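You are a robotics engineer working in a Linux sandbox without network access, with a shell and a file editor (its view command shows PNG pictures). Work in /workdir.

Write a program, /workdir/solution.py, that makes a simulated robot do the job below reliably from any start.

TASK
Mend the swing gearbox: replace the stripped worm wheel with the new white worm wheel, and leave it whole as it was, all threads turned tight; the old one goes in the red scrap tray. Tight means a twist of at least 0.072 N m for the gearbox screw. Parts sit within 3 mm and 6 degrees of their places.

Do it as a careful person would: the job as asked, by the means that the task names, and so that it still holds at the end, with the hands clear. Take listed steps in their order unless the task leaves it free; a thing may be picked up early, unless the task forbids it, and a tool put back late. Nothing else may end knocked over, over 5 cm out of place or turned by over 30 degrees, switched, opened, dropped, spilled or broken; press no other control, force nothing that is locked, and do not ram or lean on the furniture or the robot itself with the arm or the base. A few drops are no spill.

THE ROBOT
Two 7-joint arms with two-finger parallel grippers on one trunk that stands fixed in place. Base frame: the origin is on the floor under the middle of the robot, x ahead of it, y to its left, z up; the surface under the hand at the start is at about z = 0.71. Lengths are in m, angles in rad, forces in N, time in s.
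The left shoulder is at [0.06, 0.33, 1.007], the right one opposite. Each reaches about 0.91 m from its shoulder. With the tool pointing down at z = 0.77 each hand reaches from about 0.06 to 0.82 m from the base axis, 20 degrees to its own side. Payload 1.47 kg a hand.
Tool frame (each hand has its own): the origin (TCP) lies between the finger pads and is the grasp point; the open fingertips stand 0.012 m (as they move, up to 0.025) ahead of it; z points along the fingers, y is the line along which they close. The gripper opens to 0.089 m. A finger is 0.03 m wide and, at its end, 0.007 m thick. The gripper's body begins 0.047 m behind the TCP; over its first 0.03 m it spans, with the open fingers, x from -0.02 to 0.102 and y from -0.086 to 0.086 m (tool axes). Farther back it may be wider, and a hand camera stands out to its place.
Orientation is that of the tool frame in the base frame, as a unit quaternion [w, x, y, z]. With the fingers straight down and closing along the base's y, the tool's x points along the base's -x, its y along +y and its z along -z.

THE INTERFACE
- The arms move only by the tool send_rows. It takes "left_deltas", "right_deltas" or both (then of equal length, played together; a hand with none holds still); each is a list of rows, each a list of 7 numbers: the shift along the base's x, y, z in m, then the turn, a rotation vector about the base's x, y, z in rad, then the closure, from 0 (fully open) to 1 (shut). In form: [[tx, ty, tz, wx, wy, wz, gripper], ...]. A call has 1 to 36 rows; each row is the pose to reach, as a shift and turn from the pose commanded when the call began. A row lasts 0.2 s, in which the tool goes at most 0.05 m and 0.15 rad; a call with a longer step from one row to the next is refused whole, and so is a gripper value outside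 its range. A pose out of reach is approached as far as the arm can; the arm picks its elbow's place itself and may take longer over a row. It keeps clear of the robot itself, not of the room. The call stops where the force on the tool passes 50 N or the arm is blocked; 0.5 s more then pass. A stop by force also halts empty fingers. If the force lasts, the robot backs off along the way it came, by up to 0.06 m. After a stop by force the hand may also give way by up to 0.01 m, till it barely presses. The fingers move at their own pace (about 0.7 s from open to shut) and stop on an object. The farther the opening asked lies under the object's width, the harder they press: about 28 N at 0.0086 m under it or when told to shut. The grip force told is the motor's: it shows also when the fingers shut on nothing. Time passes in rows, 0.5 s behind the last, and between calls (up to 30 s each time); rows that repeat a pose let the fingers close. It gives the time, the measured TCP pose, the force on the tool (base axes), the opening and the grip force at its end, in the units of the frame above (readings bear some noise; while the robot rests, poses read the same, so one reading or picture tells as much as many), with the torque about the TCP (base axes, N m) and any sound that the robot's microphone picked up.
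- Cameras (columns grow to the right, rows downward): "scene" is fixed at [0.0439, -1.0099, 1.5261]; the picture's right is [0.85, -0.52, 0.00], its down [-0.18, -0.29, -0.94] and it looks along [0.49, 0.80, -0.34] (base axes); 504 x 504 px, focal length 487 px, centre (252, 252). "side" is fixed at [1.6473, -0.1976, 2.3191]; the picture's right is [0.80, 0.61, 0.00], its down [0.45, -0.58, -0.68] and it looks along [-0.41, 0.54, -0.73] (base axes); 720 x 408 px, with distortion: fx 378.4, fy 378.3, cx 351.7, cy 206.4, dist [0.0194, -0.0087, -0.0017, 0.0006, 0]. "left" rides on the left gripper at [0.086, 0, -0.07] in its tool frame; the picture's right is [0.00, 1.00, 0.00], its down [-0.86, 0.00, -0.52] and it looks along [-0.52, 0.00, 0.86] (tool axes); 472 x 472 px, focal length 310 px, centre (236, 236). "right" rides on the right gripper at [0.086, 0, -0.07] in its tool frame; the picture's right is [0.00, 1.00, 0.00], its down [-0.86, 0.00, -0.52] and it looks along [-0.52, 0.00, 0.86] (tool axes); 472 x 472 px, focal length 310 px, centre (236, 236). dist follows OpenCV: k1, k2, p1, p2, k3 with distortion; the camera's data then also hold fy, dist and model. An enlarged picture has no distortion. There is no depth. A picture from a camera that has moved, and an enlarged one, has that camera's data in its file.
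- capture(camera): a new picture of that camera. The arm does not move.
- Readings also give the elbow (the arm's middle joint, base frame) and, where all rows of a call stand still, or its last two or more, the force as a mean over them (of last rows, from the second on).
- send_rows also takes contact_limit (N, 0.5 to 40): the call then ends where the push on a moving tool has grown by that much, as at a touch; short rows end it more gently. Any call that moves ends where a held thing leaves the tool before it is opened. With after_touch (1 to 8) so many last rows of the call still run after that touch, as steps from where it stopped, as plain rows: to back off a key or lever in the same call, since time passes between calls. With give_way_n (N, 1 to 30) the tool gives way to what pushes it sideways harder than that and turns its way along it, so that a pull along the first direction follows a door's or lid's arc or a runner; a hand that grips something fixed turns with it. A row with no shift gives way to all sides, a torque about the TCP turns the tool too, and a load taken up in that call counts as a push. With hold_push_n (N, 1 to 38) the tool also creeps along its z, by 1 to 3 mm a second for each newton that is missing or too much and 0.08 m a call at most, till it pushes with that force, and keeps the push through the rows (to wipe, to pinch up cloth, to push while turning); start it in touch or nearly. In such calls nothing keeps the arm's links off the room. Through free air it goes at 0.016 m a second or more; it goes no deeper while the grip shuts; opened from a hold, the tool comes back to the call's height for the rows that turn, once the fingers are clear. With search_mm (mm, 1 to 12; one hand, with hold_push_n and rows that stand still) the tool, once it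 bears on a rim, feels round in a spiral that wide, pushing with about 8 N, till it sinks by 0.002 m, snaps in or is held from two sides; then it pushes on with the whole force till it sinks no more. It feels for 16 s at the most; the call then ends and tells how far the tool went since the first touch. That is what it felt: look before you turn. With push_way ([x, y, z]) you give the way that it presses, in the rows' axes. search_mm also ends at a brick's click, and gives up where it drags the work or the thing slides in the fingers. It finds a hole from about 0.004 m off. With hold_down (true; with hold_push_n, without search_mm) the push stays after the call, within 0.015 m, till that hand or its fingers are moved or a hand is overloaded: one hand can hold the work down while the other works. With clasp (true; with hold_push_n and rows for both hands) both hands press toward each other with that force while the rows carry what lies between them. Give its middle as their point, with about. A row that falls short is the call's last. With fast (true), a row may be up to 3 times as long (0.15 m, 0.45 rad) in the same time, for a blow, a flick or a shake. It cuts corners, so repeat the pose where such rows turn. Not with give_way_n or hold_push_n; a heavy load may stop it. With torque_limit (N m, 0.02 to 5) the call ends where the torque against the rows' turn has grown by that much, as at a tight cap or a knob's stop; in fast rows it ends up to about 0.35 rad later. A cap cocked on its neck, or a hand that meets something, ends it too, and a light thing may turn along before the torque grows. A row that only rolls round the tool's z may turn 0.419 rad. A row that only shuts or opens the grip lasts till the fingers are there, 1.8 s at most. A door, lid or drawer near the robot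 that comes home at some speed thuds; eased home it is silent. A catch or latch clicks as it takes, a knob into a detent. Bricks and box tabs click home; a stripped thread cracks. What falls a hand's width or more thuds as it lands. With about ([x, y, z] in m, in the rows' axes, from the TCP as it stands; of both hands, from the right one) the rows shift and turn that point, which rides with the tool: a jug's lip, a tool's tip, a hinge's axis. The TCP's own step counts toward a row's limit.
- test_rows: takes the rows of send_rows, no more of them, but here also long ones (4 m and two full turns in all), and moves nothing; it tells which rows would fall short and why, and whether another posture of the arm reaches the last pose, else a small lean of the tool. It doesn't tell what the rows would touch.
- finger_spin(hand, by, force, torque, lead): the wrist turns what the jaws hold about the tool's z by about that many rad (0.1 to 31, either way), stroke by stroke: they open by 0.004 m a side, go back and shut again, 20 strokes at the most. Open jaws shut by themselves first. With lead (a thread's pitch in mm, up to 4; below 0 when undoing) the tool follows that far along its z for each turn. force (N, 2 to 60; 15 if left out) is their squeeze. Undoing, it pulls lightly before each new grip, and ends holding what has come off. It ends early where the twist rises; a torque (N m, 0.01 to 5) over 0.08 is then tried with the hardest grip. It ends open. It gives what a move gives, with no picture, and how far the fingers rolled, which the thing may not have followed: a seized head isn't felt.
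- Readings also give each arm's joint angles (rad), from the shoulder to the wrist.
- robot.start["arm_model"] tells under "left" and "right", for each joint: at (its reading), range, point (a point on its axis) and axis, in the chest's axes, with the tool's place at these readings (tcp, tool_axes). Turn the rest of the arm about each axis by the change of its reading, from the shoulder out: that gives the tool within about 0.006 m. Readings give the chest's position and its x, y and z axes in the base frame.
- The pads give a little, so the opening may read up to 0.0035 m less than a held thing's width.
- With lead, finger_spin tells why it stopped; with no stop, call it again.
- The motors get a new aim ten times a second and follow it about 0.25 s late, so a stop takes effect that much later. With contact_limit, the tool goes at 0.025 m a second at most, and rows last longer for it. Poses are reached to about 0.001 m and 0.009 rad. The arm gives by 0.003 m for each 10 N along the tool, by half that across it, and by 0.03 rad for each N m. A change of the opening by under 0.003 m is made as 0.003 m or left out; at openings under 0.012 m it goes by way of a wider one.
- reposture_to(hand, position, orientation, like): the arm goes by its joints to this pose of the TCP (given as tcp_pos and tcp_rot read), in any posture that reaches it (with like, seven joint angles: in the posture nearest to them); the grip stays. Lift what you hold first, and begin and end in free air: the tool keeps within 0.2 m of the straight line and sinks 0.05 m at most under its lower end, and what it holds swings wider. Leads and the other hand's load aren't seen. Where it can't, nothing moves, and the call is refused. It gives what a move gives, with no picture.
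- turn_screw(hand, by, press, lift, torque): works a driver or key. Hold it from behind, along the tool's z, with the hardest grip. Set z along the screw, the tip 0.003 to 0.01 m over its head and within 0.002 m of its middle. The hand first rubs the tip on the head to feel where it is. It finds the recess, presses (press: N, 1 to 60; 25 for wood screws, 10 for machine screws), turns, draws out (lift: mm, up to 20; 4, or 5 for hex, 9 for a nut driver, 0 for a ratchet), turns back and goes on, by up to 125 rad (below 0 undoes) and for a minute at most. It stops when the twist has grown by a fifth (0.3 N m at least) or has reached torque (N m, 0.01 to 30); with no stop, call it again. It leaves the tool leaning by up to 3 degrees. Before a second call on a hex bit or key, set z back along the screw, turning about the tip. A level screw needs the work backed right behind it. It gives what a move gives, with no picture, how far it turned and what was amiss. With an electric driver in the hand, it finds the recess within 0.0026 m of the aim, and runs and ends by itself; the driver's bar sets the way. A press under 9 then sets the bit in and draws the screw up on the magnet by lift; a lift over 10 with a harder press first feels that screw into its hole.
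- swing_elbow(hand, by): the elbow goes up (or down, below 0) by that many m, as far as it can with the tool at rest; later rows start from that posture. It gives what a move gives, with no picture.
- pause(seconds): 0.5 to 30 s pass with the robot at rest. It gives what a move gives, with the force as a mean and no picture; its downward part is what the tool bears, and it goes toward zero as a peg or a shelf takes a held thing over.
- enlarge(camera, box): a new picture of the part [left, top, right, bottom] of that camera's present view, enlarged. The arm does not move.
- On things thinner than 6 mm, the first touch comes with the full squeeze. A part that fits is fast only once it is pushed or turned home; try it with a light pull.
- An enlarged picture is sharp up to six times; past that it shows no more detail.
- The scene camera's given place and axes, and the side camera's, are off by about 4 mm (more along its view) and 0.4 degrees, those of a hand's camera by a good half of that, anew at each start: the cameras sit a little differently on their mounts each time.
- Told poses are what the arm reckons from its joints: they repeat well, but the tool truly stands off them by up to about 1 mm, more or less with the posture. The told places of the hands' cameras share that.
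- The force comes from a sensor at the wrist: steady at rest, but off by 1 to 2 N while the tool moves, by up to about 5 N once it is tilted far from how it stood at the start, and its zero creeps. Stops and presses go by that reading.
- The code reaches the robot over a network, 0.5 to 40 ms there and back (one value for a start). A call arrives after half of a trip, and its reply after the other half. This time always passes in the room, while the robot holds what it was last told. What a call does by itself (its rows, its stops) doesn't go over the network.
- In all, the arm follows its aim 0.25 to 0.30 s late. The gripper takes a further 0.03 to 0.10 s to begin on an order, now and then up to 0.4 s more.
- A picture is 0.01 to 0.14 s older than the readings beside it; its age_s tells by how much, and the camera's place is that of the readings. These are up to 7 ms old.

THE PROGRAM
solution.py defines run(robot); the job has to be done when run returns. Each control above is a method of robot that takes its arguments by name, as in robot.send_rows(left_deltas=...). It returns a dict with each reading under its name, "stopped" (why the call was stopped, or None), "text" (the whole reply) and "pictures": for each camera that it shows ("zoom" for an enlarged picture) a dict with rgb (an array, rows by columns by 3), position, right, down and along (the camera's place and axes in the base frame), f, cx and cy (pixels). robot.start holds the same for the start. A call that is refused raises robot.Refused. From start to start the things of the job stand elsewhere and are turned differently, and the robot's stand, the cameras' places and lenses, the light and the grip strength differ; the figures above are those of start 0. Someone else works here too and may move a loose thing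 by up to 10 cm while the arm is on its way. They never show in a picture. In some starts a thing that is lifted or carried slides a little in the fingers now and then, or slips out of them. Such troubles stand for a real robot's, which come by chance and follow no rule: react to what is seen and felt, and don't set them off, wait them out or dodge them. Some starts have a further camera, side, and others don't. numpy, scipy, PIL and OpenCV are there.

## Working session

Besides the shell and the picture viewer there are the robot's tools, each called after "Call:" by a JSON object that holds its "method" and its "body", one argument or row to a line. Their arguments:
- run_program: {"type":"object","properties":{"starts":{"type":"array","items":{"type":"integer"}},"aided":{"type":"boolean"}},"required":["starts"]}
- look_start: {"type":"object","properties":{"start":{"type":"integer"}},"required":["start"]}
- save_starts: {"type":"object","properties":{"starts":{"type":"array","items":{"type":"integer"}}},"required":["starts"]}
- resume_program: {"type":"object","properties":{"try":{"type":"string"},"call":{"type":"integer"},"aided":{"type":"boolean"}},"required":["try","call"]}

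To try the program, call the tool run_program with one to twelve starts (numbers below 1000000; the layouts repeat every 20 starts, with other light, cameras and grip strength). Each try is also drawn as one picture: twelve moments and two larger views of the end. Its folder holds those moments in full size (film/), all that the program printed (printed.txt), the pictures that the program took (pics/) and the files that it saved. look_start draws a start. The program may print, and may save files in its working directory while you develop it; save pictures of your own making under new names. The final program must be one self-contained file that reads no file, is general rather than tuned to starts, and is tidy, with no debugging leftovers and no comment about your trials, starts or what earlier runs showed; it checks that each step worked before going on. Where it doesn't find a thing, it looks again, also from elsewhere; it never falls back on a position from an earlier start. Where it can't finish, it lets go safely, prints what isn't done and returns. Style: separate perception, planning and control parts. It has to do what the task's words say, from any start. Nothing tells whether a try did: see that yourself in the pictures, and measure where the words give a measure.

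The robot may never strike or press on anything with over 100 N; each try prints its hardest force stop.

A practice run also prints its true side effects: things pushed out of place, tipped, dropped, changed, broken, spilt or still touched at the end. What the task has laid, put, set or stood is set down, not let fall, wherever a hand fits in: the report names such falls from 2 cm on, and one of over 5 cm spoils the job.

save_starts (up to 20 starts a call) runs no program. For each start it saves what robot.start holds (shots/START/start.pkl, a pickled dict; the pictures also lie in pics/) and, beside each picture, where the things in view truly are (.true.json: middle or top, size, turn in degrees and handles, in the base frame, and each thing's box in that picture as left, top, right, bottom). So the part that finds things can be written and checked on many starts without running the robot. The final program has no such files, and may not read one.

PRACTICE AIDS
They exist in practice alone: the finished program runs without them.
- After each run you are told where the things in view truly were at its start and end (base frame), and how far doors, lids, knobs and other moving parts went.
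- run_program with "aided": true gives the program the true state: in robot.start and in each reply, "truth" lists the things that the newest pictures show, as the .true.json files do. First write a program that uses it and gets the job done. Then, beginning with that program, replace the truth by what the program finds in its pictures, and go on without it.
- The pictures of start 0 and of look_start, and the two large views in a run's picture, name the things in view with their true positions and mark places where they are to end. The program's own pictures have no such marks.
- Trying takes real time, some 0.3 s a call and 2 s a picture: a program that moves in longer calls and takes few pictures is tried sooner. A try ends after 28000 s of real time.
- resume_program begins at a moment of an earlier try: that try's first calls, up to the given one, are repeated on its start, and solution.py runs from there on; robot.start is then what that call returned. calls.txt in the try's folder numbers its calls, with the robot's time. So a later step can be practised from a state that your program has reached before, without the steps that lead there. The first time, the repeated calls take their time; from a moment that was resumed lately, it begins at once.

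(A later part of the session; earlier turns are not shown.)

```bash
cd /workdir && ls && cat build.sh && wc -l src/*.py && cat src/a_head.py src/b_sight.py
```

```text
build.sh
pics
runs
shots
solution.py
src
start0
tmp
tools
#!/bin/sh
cd /workdir/src
if [ "$1" = final ]; then cat a_head.py b_sight.py c_plan.py d_control.py e_job.py > ../solution.py
else cat a_head.py b_sight.py c_plan.py d_control.py e_job.py z_dev.py > ../solution.py; fi
python -c "import ast;exec(open('../solution.py').read())" && python -m pyflakes ../solution.py 2>/dev/null; wc -l ../solution.py
  137 src/a_head.py
  267 src/b_sight.py
  119 src/c_plan.py
  161 src/control.py
  158 src/d_control.py
   32 src/devlog.py
  469 src/e_job.py
  317 src/job0.py
   73 src/z_dev.py
 1733 total
"""Mend the swing gearbox of a pedestal fan: swap its stripped worm wheel for the new one.

The right hand takes the gearbox apart and builds it up again. The left hand holds the motor
down while the knob is pulled, brings the old wheel to the tray, and holds the screwdriver while
the right hand changes its grip on it.
"""
from dataclasses import dataclass

import cv2
import numpy as np
from scipy.optimize import least_squares
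from scipy.spatial.transform import Rotation

# ---------------------------------------------------------------------------------------------
# Geometry
# ---------------------------------------------------------------------------------------------

UP = np.array([0.0, 0.0, 1.0])


class Unfinished(Exception):
    """A step of the job could not be done."""


class Slipped(Unfinished):
    """What the hand was to hold is not, or no longer, between its fingers."""


def wrap(angle):
    return (angle + np.pi) % (2 * np.pi) - np.pi


def unit(angle):
    return np.array([np.cos(angle), np.sin(angle)])


def bearing(vector):
    return float(np.arctan2(vector[1], vector[0]))


def length(vector):
    return float(np.linalg.norm(vector))


def at(xy, z):
    return np.array([xy[0], xy[1], z])


def turn(rotation_vector):
    return Rotation.from_rotvec(rotation_vector).as_matrix()


def tool_axes(heading, lean=(0, 0, 0)):
    """Axes of a tool that points down, camera side toward heading, and is then turned by lean."""
    c, s = unit(heading)
    return turn(lean) @ np.array([[c, s, 0], [s, -c, 0], [0, 0, -1.0]])


def lean_towards(direction, angle):
    """The lean that brings the wrist toward a compass direction."""
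    return angle * at(unit(direction + np.pi / 2), 0)


# ---------------------------------------------------------------------------------------------
# The shapes of the hand and of the work (m)
# ---------------------------------------------------------------------------------------------

FULL_GAP = 0.089
FINGERTIP = 0.0248
CAMERA_PLACE = np.array([0.086, 0.0, -0.07])
CAMERA_AXES = np.array([[0, 1, 0], [-0.856, 0, -0.517], [-0.517, 0, 0.856]])
SHOULDERS = {"left": np.array([0.06, 0.33]), "right": np.array([0.06, -0.33])}

TABLE = 0.71
BOARD_TOP = TABLE + 0.008
TRAY_FLOOR = TABLE + 0.004
HOUSING_TOP = TABLE + 0.063
SPINDLE_TOP = TABLE + 0.113
PLATE = 0.0037
HEAD = 0.0036
HEAD_TOP = HOUSING_TOP + PLATE + HEAD
THREAD = 0.005
SCREW_LENGTH = 0.015
SCREW_PATTERN = np.array([[0.030, 0.031], [-0.030, 0.031], [-0.030, -0.031]])
DRIVER_AXIS = TABLE + 0.0235
DRIVER_SLOPE = np.radians(3.4)
HANDLE_WIDTH = 0.0335
NECK_WIDTH = 0.0274
DRIVER_REACH = 0.176

WHOLE, FAR, NEAR = 0, 1, -1
EITHER, BRIGHT, DARK = 0, 1, -1


@dataclass(frozen=True)
class Rim:
    """A circular edge: how far under the top it lies, which half shows, how its inside looks."""
    radius: float
    drop: float = 0.0
    arc: int = WHOLE
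    shade: int = EITHER


@dataclass(frozen=True)
class Part:
    """A part on the spindle: its size, how deep the fingers take it, and where its foot sits."""
    name: str
    height: float
    width: float
    depth: float
    seat: float
    colour: str
    rims: tuple

    @property
    def hang(self):
        """How far the foot hangs under the grasp point."""
        return FINGERTIP + self.height - self.depth

    @property
    def open_gap(self):
        return self.width + 0.016


WHEEL_RIMS = (Rim(0.0074), Rim(0.003, shade=DARK))
KNOB = Part("knob", 0.026, 0.0216, 0.019, TABLE + 0.100, "white",
            (Rim(0.009, shade=BRIGHT), Rim(0.0109, 0.0023, shade=BRIGHT)))
COVER = Part("cover", 0.031, 0.0268, 0.017, HOUSING_TOP, "grey",
             (Rim(0.0135), Rim(0.0029, shade=DARK)))
COLLAR = Part("collar", 0.010, 0.0187, 0.0088, TABLE + 0.080, "yellow",
              (Rim(0.0095), Rim(0.003, 0.0003)))
OLD_WHEEL = Part("stripped wheel", 0.036, 0.0145, 0.015, TABLE + 0.044, "yellow", WHEEL_RIMS)
NEW_WHEEL = Part("white wheel", 0.036, 0.0145, 0.015, TABLE + 0.044, "white", WHEEL_RIMS)
HEAD_RIMS = (Rim(0.0036, shade=BRIGHT), Rim(0.0027, shade=DARK),
             Rim(0.0045, 0.001, FAR, BRIGHT), Rim(0.0045, HEAD, NEAR))
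HOLE_RIMS = (Rim(0.0024, shade=DARK),)


# ---------------------------------------------------------------------------------------------
# Perception
# ---------------------------------------------------------------------------------------------

class Camera:
    """What is learnt about one camera: its colour gains, and its mounting error in its own axes."""

    def __init__(self, picture):
        pixels = picture["rgb"].reshape(-1, 3).astype(float)
        pixels = pixels[(pixels[:, 1] > 35) & (pixels.max(axis=1) < 245)]
        grey = np.median(pixels / pixels[:, 1:2], axis=0) * np.median(pixels[:, 1])
        self.gains = np.float32(0.35 / grey)
        self.mount = np.zeros(6)

    def view(self, picture):
        return View(picture, self.gains, self.mount)

    def calibrate(self, sightings):
        """Fit the mounting error to views of the seated screws, given as (view, pattern) pairs."""
        def misfit(guess):
            mount, true_places = guess[:6], screw_places(guess[6:8], guess[8])
            errors = [mount[:3] / 0.002, mount[3:] / 0.004]
            for view, pattern in sightings:
                mended = View(view.picture, self.gains, mount)
                for seen, true in zip(pattern.places, true_places):
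                    errors.append((mended.ground(view.pixel(at(seen, HEAD_TOP)), HEAD_TOP) - true) / 0.0003)
            return np.concatenate(errors)

        first = sightings[0][1]
        self.mount = least_squares(misfit, [*self.mount, *first.centre, first.axis], x_scale=0.001).x[:6]


class View:
    """A picture together with the place and the axes of the camera that took it."""

    def __init__(self, picture, gains, mount):
        told = np.array([picture["right"], picture["down"], picture["along"]]).T
        self.picture = picture
        self.image = picture["rgb"].astype(np.float32) * gains
        self.eye = np.array(picture["position"]) + told @ mount[:3]
        self.axes = told @ turn(mount[3:])
        self.focal = picture["f"]
        self.middle = np.array([picture["cx"], picture["cy"]]) - 0.5

    def pixel(self, points):
        seen = (points - self.eye) @ self.axes
        return self.middle + self.focal * seen[..., :2] / np.maximum(seen[..., 2:], 1e-6)

    def ray(self, pixel):
        return self.axes @ np.append((np.asarray(pixel) - self.middle) / self.focal, 1)

    def ground(self, pixel, z):
        ray = self.ray(pixel)
        return (self.eye + ray * (z - self.eye[2]) / ray[2])[:2]

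    def grain(self, point):
        """The size of one pixel at a point."""
        return length(point - self.eye) / self.focal

    def from_above(self, grid, z):
        """The picture laid on a level plane, and which cells of the grid it covers."""
        levels = np.full((grid.count, grid.count), z)
        pixels = self.pixel(np.dstack([grid.places, levels])).astype(np.float32)
        image = cv2.remap(self.image, pixels, None, cv2.INTER_LINEAR, borderMode=cv2.BORDER_REPLICATE)
        return image, ((pixels >= 0) & (pixels <= np.array(self.image.shape[1::-1]) - 1)).all(axis=2)


class Grid:
    """A square of cells around a centre; rows run along x and columns along y."""

    def __init__(self, centre, half, step):
        self.centre, self.step = np.asarray(centre)[:2], step
        self.count = 2 * int(half / step) + 1
        self.corner = self.centre - step * (self.count // 2)
        self.places = self.corner + step * np.moveaxis(np.indices((self.count, self.count)), 0, -1)

    def cell(self, xy):
        cell = np.rint((xy - self.corner) / self.step).astype(int).clip(0, self.count - 1)
        return cell[..., 0], cell[..., 1]

    def distances(self, xy):
        return np.linalg.norm(self.places - xy, axis=2)

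    def peak(self, scores, near, within):
        """The best place within a distance of a point, and its score."""
        allowed = np.where(self.distances(near) <= within, scores, -np.inf)
        cell = np.unravel_index(np.argmax(allowed), allowed.shape)
        return self.places[cell], float(allowed[cell])


def blur(image, sigma):
    return cv2.GaussianBlur(np.float32(image), (0, 0), sigma)


def correlate(field, kernel):
    """The real part of the correlation of a complex field with a complex kernel."""
    return sum(cv2.filter2D(np.float32(take(field)), -1, np.float32(take(kernel)),
                            borderType=cv2.BORDER_CONSTANT) for take in (np.real, np.imag))


def colour_mask(image, colour):
    """Which pixels of a balanced image have a colour."""
    red, green, blue = np.moveaxis(blur(image, 1), -1, 0)
    warmth = (red - blue) / (red + blue + 0.03)
    redness = (red - green) / (red + green + 0.03)
    return {
        "white": (np.abs(warmth) < 0.18) & (green > 0.48),
        "grey": np.abs(warmth) < 0.14,
        "yellow": (warmth > 0.14) & (redness < 0.6 * warmth),
        "red": (redness > 0.25) & (redness > 0.8 * warmth),
        "blue": warmth < -0.17,
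    }[colour]


def rim_scores(view, grid, rims, top):
    """For each cell, how well the picture's edges follow the rims of a thing that stands there.

    Edges count by their direction and by their strength against what is around them, so that a
    clear outline scores above 1 in any light.
    """
    away = bearing(grid.centre - view.eye[:2])
    total = 0
    for rim in rims:
        image, covered = view.from_above(grid, top - rim.drop)
        along_x, along_y = np.gradient(blur(image, 1.2), axis=(0, 1))
        slope = (along_x + 1j * along_y) * covered[..., None]
        energy = np.mean(np.abs(slope) ** 2, axis=2)
        contrast = blur(energy, 2.5) + 3 * np.median(energy[covered] if covered.any() else 0) + 2e-6
        cells = rim.radius / grid.step
        rows, columns = np.mgrid[-int(cells) - 3:int(cells) + 4, -int(cells) - 3:int(cells) + 4]
        angle = np.arctan2(columns, rows)
        ring = np.exp(-(np.hypot(rows, columns) - cells) ** 2) * (rim.arc * np.cos(angle - away) >= 0)
        ring /= ring.sum()
        if rim.shade == EITHER:
            total += correlate(np.mean(slope ** 2, axis=2) / contrast, ring * np.exp(2j * angle))
        else:
            field = np.mean(slope * np.abs(slope), axis=2) / contrast
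            total += correlate(field, -rim.shade * ring * np.exp(1j * angle))
    return total / len(rims)


def find_part(view, part, near, within, count=1, by_colour=True):
    """The likeliest places of an upright part's top around a point, as (place, score) pairs."""
    grid = Grid(near, within + part.width / 2 + 0.003, max(0.8 * view.grain(near), 0.00018))
    scores = rim_scores(view, grid, part.rims, near[2])
    if by_colour:
        tinted = colour_mask(view.from_above(grid, near[2])[0], part.colour)
        scores = scores * np.minimum(1, 1.6 * blur(tinted, part.width / 4 / grid.step))
    found = []
    for _ in range(count):
        xy, score = grid.peak(scores, near[:2], within)
        found.append((at(xy, near[2]), score))
        scores = np.where(grid.distances(xy) < part.width, 0, scores)
    return found


def crossing(sightings):
    """The point nearest to the lines of sight, given as (view, a point on the line) pairs."""
    across = [np.eye(3) - np.outer(point - view.eye, point - view.eye) / length(point - view.eye) ** 2
              for view, point in sightings]
    return np.linalg.solve(sum(across), sum(a @ view.eye for a, (view, _) in zip(across, sightings)))


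def screw_places(centre, axis):
    return centre + SCREW_PATTERN @ np.array([unit(axis), unit(axis + np.pi / 2)])


@dataclass
class Pattern:
    """The three screws or screw holes as seen; axis points from the spindle to the motor."""
    centre: np.ndarray
    axis: float
    places: np.ndarray
    scores: np.ndarray

    @property
    def count(self):
        return int(np.sum(self.scores > 0.6))


def find_pattern(view, rims, near, within, axis=None):
    """The pattern of screws or holes around a point, turned about like axis if that is given."""
    grid = Grid(near, within + 0.052, max(0.8 * view.grain(near), 0.00025))
    scores = rim_scores(view, grid, rims, near[2])
    play = 0.0008 + grid.step
    spread = cv2.dilate(np.sqrt(scores.clip(0, 1)), np.ones((2 * int(play / grid.step) + 1,) * 2))
    centres = Grid(near, within, play).places.reshape(-1, 1, 2)
    angles = np.arange(-np.pi, np.pi, 0.02) if axis is None else axis + np.arange(-0.7, 0.7, 0.02)
    fits = np.array([spread[grid.cell(screw_places(centres, angle))].sum(axis=1) for angle in angles])
    best_angle, best_centre = np.unravel_index(np.argmax(fits), fits.shape)
    guesses = screw_places(centres[best_centre], angles[best_angle])
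    places, marks = map(np.array, zip(*(grid.peak(scores, guess, 2 * play) for guess in guesses)))
    weights = 1000 * marks.clip(0.05, 1)[:, None] ** 2
    pose = least_squares(lambda p: ((screw_places(p[:2], p[2]) - places) * weights).ravel(),
                         [*centres[best_centre, 0], angles[best_angle]]).x
    return Pattern(pose[:2], pose[2], places, marks)


def find_head(view, near, within):
    """The place of a seated screw's head around a point, and its score."""
    grid = Grid(near, within + 0.008, 0.00025)
    return grid.peak(rim_scores(view, grid, HEAD_RIMS, HEAD_TOP), near, within)


def patches(view, grid, z, colour, smallest, largest):
    """The places (n by 2) of each patch of a colour whose area lies between two bounds."""
    image, covered = view.from_above(grid, z)
    mask = np.uint8(colour_mask(image, colour) & covered)
    count, labels = cv2.connectedComponents(cv2.morphologyEx(mask, cv2.MORPH_CLOSE, np.ones((7, 7))))
    areas = np.bincount(labels.ravel()) * grid.step ** 2
    return [grid.places[labels == k] for k in range(1, count) if smallest < areas[k] < largest]


def find_tray(view, near, within):
    """The middle of the red tray, or None."""
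    for patch in patches(view, Grid(near, within + 0.08, 0.0015), TABLE + 0.02, "red", 0.007, 0.02):
        middle, sides, _ = cv2.minAreaRect(np.float32(patch))
        if 0.095 < min(sides) and max(sides) < 0.135:
            return np.array(middle)
    return None


@dataclass
class Driver:
    """The screwdriver as it lies: the end of its handle, and the direction to its tip."""
    butt: np.ndarray
    direction: float


def find_driver(view, near, within):
    """The screwdriver, known by the two blue ends of its handle, or None."""
    blue = patches(view, Grid(near, within + 0.1, 0.0007), DRIVER_AXIS + 0.004, "blue", 1.5e-4, 1e-3)
    for neck in blue:
        for cap in blue:
            span = neck.mean(axis=0) - cap.mean(axis=0)
            if not 0.068 < length(span) < 0.092:
                continue
            axes = np.array([unit(bearing(span)), unit(bearing(span) + np.pi / 2)])
            (neck_low, neck_high), (cap_low, cap_high) = (
                np.percentile(patch @ axes.T, [1, 99], axis=0) for patch in (neck, cap))
            if neck_high[0] - neck_low[0] > cap_high[0] - cap_low[0]:
                butt = np.array([cap_low[0], (cap_low[1] + cap_high[1]) / 2]) @ axes
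                return Driver(butt, bearing((neck_low + neck_high) / 2 @ axes - butt))
    return None


def find_tip(view):
    """The pixel of the driver's tip, whose shaft rises from the picture's foot before the board."""
    steel = np.uint8(~colour_mask(view.image, "yellow"))
    count, labels, boxes, _ = cv2.connectedComponentsWithStats(
        cv2.morphologyEx(steel, cv2.MORPH_OPEN, np.ones((3, 3))))
    rows, columns = steel.shape
    for k in range(1, count):
        left, top, width, height, _ = boxes[k]
        if top > 0 and top + height == rows and height > rows / 6 and rows / 14 < width < columns / 3:
            shaft = np.nonzero(labels[top:top + width] == k)[1]
            return np.array([shaft.mean(), top])
    return None


def clutter(view, grid):
    """For each cell, 1 where the bench shows colour or edges, 0 where it is bare, between if unseen."""
    image, covered = view.from_above(grid, TABLE)
    edges = np.hypot(*np.gradient(np.log(blur(image.mean(axis=2), 0.7) + 0.05))) > 0.08
    return np.where(covered, edges | ~colour_mask(image, "grey"), 0.15)
```

```bash
cd /workdir && cat src/c_plan.py src/d_control.py
```

```text
# ---------------------------------------------------------------------------------------------
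# Planning
# ---------------------------------------------------------------------------------------------

ROLL_RANGE = 2.6
HOVER = 0.08
CRUISE = TABLE + 0.2
LOOKOUT = TABLE + 0.32
RESTS = {"left": np.array([0.33, 0.45, 1.0]), "right": np.array([0.33, -0.42, 1.0])}
WORK_AREAS = {"left": np.array([0.55, 0.15]), "right": np.array([0.52, -0.17])}
HANDOVER = np.array([0.40, -0.08, 1.0])


def azimuth(side, xy):
    return bearing(np.asarray(xy)[:2] - SHOULDERS[side])


def stretch(side, xy):
    return np.linalg.norm(np.asarray(xy)[..., :2] - SHOULDERS[side], axis=-1)


def reach(z):
    """How far from its shoulder a hand that points down gets at a height."""
    return np.sqrt(0.715 ** 2 - (z - 0.746) ** 2)


def nearest_heading(side, xy, wish):
    """The heading nearest to a wish that the wrist can take at a place."""
    return azimuth(side, xy) + np.clip(wrap(wish - azimuth(side, xy)), -ROLL_RANGE, ROLL_RANGE)


def within_reach(side, xy, z):
    """The place nearest to xy that the hand can take at a height."""
    distance = np.clip(stretch(side, xy), 0.28, reach(z) - 0.005)
    return at(SHOULDERS[side] + distance * unit(azimuth(side, xy)), z)


def lookouts(side, near):
    """High poses from which to search around a place, the most promising first."""
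    ahead = azimuth(side, near)
    for shift, wish in (([0, 0], np.pi), ([0, 0], ahead + 1.3), ([0, 0], ahead - 1.3),
                        ([0, 0.15], np.pi), ([0, -0.15], np.pi), ([-0.12, 0], ahead)):
        place = within_reach(side, near + shift + 0.04 * unit(wish), LOOKOUT)
        yield place, nearest_heading(side, place, wish)


def work_heading(gearbox):
    """A heading square to the cover's edges with the camera on the side away from the shoulder."""
    wish = azimuth("right", gearbox.centre) + 0.75
    return wish + wrap(4 * (gearbox.axis - wish)) / 4


def inspection_place(centre, heading):
    """Where the hand stands for its camera to look almost straight down on the gearbox."""
    return within_reach("right", centre - 0.048 * unit(heading), CRUISE + 0.005)


def parking_spot(grid, clutter_map, gearbox, driver, taken, room, sides):
    """A bare spot of the bench in front of the work, near the gearbox and in reach of the sides.

    taken lists (place, room) for the spots given out before.
    """
    def motor_distance(places):
        offset = places - gearbox.centre
        along = np.clip(offset @ unit(gearbox.axis), 0, 0.11)
        return np.linalg.norm(offset - along[..., None] * unit(gearbox.axis), axis=-1)

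    size = 2 * int((room + 0.025) / grid.step) + 1
    cost = grid.distances(gearbox.centre) + 2 * cv2.blur(np.float32(clutter_map), (size, size))
    ahead = grid.places[..., 0] - driver.butt[0]
    allowed = (ahead > -0.22) & (ahead < 0.04) & (grid.places[..., 0] > 0.22)
    allowed &= motor_distance(grid.places) > 0.135
    allowed &= motor_distance(grid.places + 0.1 * unit(work_heading(gearbox))) > 0.07
    for side in sides:
        allowed &= (stretch(side, grid.places) > 0.3) & (stretch(side, grid.places) < 0.66)
    for place, other_room in taken:
        allowed &= grid.distances(place) > room + other_room + 0.035
    if not allowed.any():
        raise Unfinished("there is no room on the bench to put the parts down")
    return grid.places[allowed][np.argmin(cost[allowed])]


@dataclass
class HoldDown:
    """A way for the left hand to press on the cover from one side, with its fingers shut."""
    side: float
    heading: float
    lean: np.ndarray
    press: np.ndarray

    def backed_off(self, outward, upward):
        return self.press + at(outward * unit(self.side), upward)


def hold_downs(gearbox):
    """Ways to hold the gearbox down that pass by the motor's body, the handiest first."""
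    for offset in np.radians([35, 50, 25, 70, 90, -55, -70, 110, -90]):
        side = gearbox.axis % (2 * np.pi) + offset
        lean = lean_towards(side, np.radians(60))
        for roll in (np.pi / 2, -np.pi / 2):
            heading = nearest_heading("left", gearbox.centre, side + roll)
            fingertip = at(gearbox.centre + 0.028 * unit(side), HOUSING_TOP + PLATE + 0.006)
            if abs(wrap(heading - side - roll)) < 0.2:
                yield HoldDown(side, heading, lean, fingertip - FINGERTIP * tool_axes(heading, lean)[:, 2])


def driver_pose(tip_goal, tip, heading):
    """The place and the lean that bring the driver's tip (tool axes) to a goal, upright if in reach."""
    short = stretch("right", tip_goal) - (reach(tip_goal[2] + tip[2]) - 0.003)
    lean = lean_towards(azimuth("right", tip_goal) + np.pi, max(0, short) / 0.43)
    return tip_goal - tool_axes(heading, lean) @ tip, lean


def crosswise_pose():
    """The place and the lean at which the right hand holds the driver upright by its side."""
    lean = np.array([np.pi / 2 - DRIVER_SLOPE, 0, 0])
    return HANDOVER + 0.068 * UP + turn(lean) @ (0.0125 * UP), lean


# ---------------------------------------------------------------------------------------------
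# Control
# ---------------------------------------------------------------------------------------------

class Arm:
    """One arm with its gripper and camera.

    The pose that it is meant to have is a place (aim), a heading, a lean and the fingers' gap.
    Rows count from the pose that the robot holds as commanded; origin is the reckoning of that.
    """

    def __init__(self, robot, side):
        self.robot, self.side = robot, side
        self.camera = Camera(robot.start["pictures"][side])
        self.read(robot.start)
        self.gap = min(self.opening + 0.0005, FULL_GAP)
        self.heading = 0.0
        self.sync()

    def read(self, reply):
        self.reply = reply
        w, x, y, z = reply[self.side + "_tcp_rot"]
        self.place = np.array(reply[self.side + "_tcp_pos"])
        self.axes = Rotation.from_quat([x, y, z, w]).as_matrix()
        self.force = np.array(reply.get(self.side + "_mean force", reply[self.side + "_ft_force"]))
        self.twist = reply[self.side + "_torque"][2]
        self.opening = reply[self.side + "_opening"]
        self.roll = reply[self.side + "_joint angles"][6]

    def measured(self):
        """The place, heading and lean as read; the wrist's roll tells which way round it stands."""
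        pivot = np.cross(-UP, self.axes[:, 2])
        lean = pivot / max(length(pivot), 1e-9) * np.arctan2(length(pivot), -self.axes[2, 2])
        near = self.heading
        if length(lean) < 0.3:
            near = azimuth(self.side, self.place) + (self.roll if self.side == "left" else -self.roll)
        return self.place, near + wrap(bearing((turn(-lean) @ self.axes)[:, 0]) - near), lean

    def sync(self):
        self.aim, self.heading, self.lean = self.origin = self.measured()

    def pose(self, place=None, heading=None, lean=None, gap=None):
        """A pose that is like the present one wherever nothing else is given."""
        return (self.aim if place is None else np.array(place, float),
                self.heading if heading is None else heading,
                self.lean if lean is None else np.array(lean, float),
                self.gap if gap is None else gap)

    def interpolate(self, route, step):
        """Cut a route into poses that lie one row apart."""
        last, poses = self.origin, []
        for place, heading, lean, gap in route:
            shift, roll, tilt = length(place - last[0]), abs(heading - last[1]), length(lean - last[2])
            only_rolls = shift < 0.003 and tilt < 0.01 and length(lean) < 0.01
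            count = int(np.ceil(max(1, shift / step, (tilt + roll) / (0.41 if only_rolls else 0.14))))
            for k in range(1, count + 1):
                poses.append((*(a + (b - a) * k / count for a, b in zip(last, (place, heading, lean))), gap))
            last = (place, heading, lean)
        return poses

    def rows(self, poses):
        """Poses as the robot takes them, with each turn continuing the one before."""
        start, spin, rows = tool_axes(*self.origin[1:]), np.zeros(3), []
        for place, heading, lean, gap in poses:
            short = Rotation.from_matrix(tool_axes(heading, lean) @ start.T).as_rotvec()
            long = short * (1 - 2 * np.pi / max(length(short), 1e-9))
            spin = short if length(short - spin) < length(long - spin) else long
            closure = np.clip(1 - gap / FULL_GAP, 0, 1)
            rows.append([float(value) for value in (*(place - self.origin[0]), *spin, closure)])
        return {self.side + "_deltas": rows}

    def can_follow(self, route):
        return "short" not in self.robot.test_rows(**self.rows(route))["text"]

    def follow(self, route, step=0.04, **options):
        """Go along a route; returns why the robot stopped early, if it did."""
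        poses = self.interpolate(route, step)
        for first in range(0, len(poses), 36):
            batch = poses[first:first + 36]
            self.read(self.robot.send_rows(**self.rows(batch), **options))
            self.aim, self.heading, self.lean, self.gap = batch[-1]
            stopped = self.reply["stopped"]
            if stopped:
                self.sync()
                if not options and "left the tool" not in stopped:
                    raise Unfinished(f"the {self.side} arm {stopped}")
                return stopped
            if "out of reach" in self.reply["text"]:
                self.sync()
                if length(self.aim - batch[-1][0]) > 0.004:
                    raise Unfinished(f"the {self.side} arm does not reach {batch[-1][0].round(3)}")
            else:
                trust = 0.3 if length(self.force) < 3.5 else 0
                self.origin = tuple(a + trust * (b - a) for a, b in zip(batch[-1], self.measured()))
        return None

    def move(self, place=None, heading=None, lean=None, gap=None, dwell=0, step=0.04, **options):
        return self.follow([self.pose(place, heading, lean, gap)] * (1 + dwell), step, **options)

    def rise(self, z, step=0.04):
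        self.move(at(self.aim, max(z, self.aim[2])), step=step)

    def stay(self, count, **options):
        """Send rows that stand still."""
        self.read(self.robot.send_rows(**self.rows([(*self.origin, self.gap)] * count), **options))
        if self.reply["stopped"] or options:
            self.sync()

    def grip(self, gap):
        self.gap = gap
        self.stay(3)

    def touch(self, goal, force):
        """Go straight toward a goal till the hand is pushed back; tells whether it was."""
        start, heading, lean, _ = self.pose()
        stopped = self.move(goal, contact_limit=force)
        if stopped and "on the row's line" in stopped:
            way = (goal - start) / length(goal - start)
            self.origin = (start + way * ((self.place - start) @ way), heading, lean)
            self.aim, self.heading, self.lean = self.origin
        return bool(stopped)

    def travel(self, place, heading, height=CRUISE, gap=None):
        """Go up to a height, across, and down to a pose with the fingers pointing down."""
        upright = np.zeros(3)
        start, over = at(self.aim, max(height, self.aim[2])), at(place, max(height, place[2]))
        route = [self.pose(start, lean=upright)]
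        meanwhile = 0.14 * length(over - start) / 0.04
        partway = heading - np.clip(heading - self.heading, -meanwhile, meanwhile)
        if abs(partway - self.heading) > 0.3:
            route.append(self.pose(start, partway, upright, gap))
        route += [self.pose(over, heading, upright, gap), self.pose(place, heading, upright, gap)]
        return self.follow(route)

    def rest(self):
        place = RESTS[self.side]
        self.travel(place, nearest_heading(self.side, place, self.heading))

    def holds(self, width):
        return abs(self.opening - width) < 0.0025

    def turn_screw(self, **options):
        self.read(self.robot.turn_screw(hand=self.side, **options))
        self.sync()
        return self.reply["stopped"] or ""

    def look(self, point=None, radius=None):
        """A view from the hand's camera, enlarged around a point if one is given."""
        if point is None:
            return self.camera.view(self.robot.capture(camera=self.side)["pictures"][self.side])
        told = self.robot.start["pictures"][self.side]
        seen = CAMERA_AXES @ ((point - self.place) @ self.axes - CAMERA_PLACE)
        half = int(np.clip(told["f"] * radius / seen[2], 40, told["cx"]))
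        column, row = np.clip(told["cx"] + told["f"] * seen[:2] / seen[2], half, 2 * told["cx"] - half)
        box = [int(column) - half, int(row) - half, int(column) + half, int(row) + half]
        return self.camera.view(self.robot.enlarge(camera=self.side, box=box)["pictures"]["zoom"])
```

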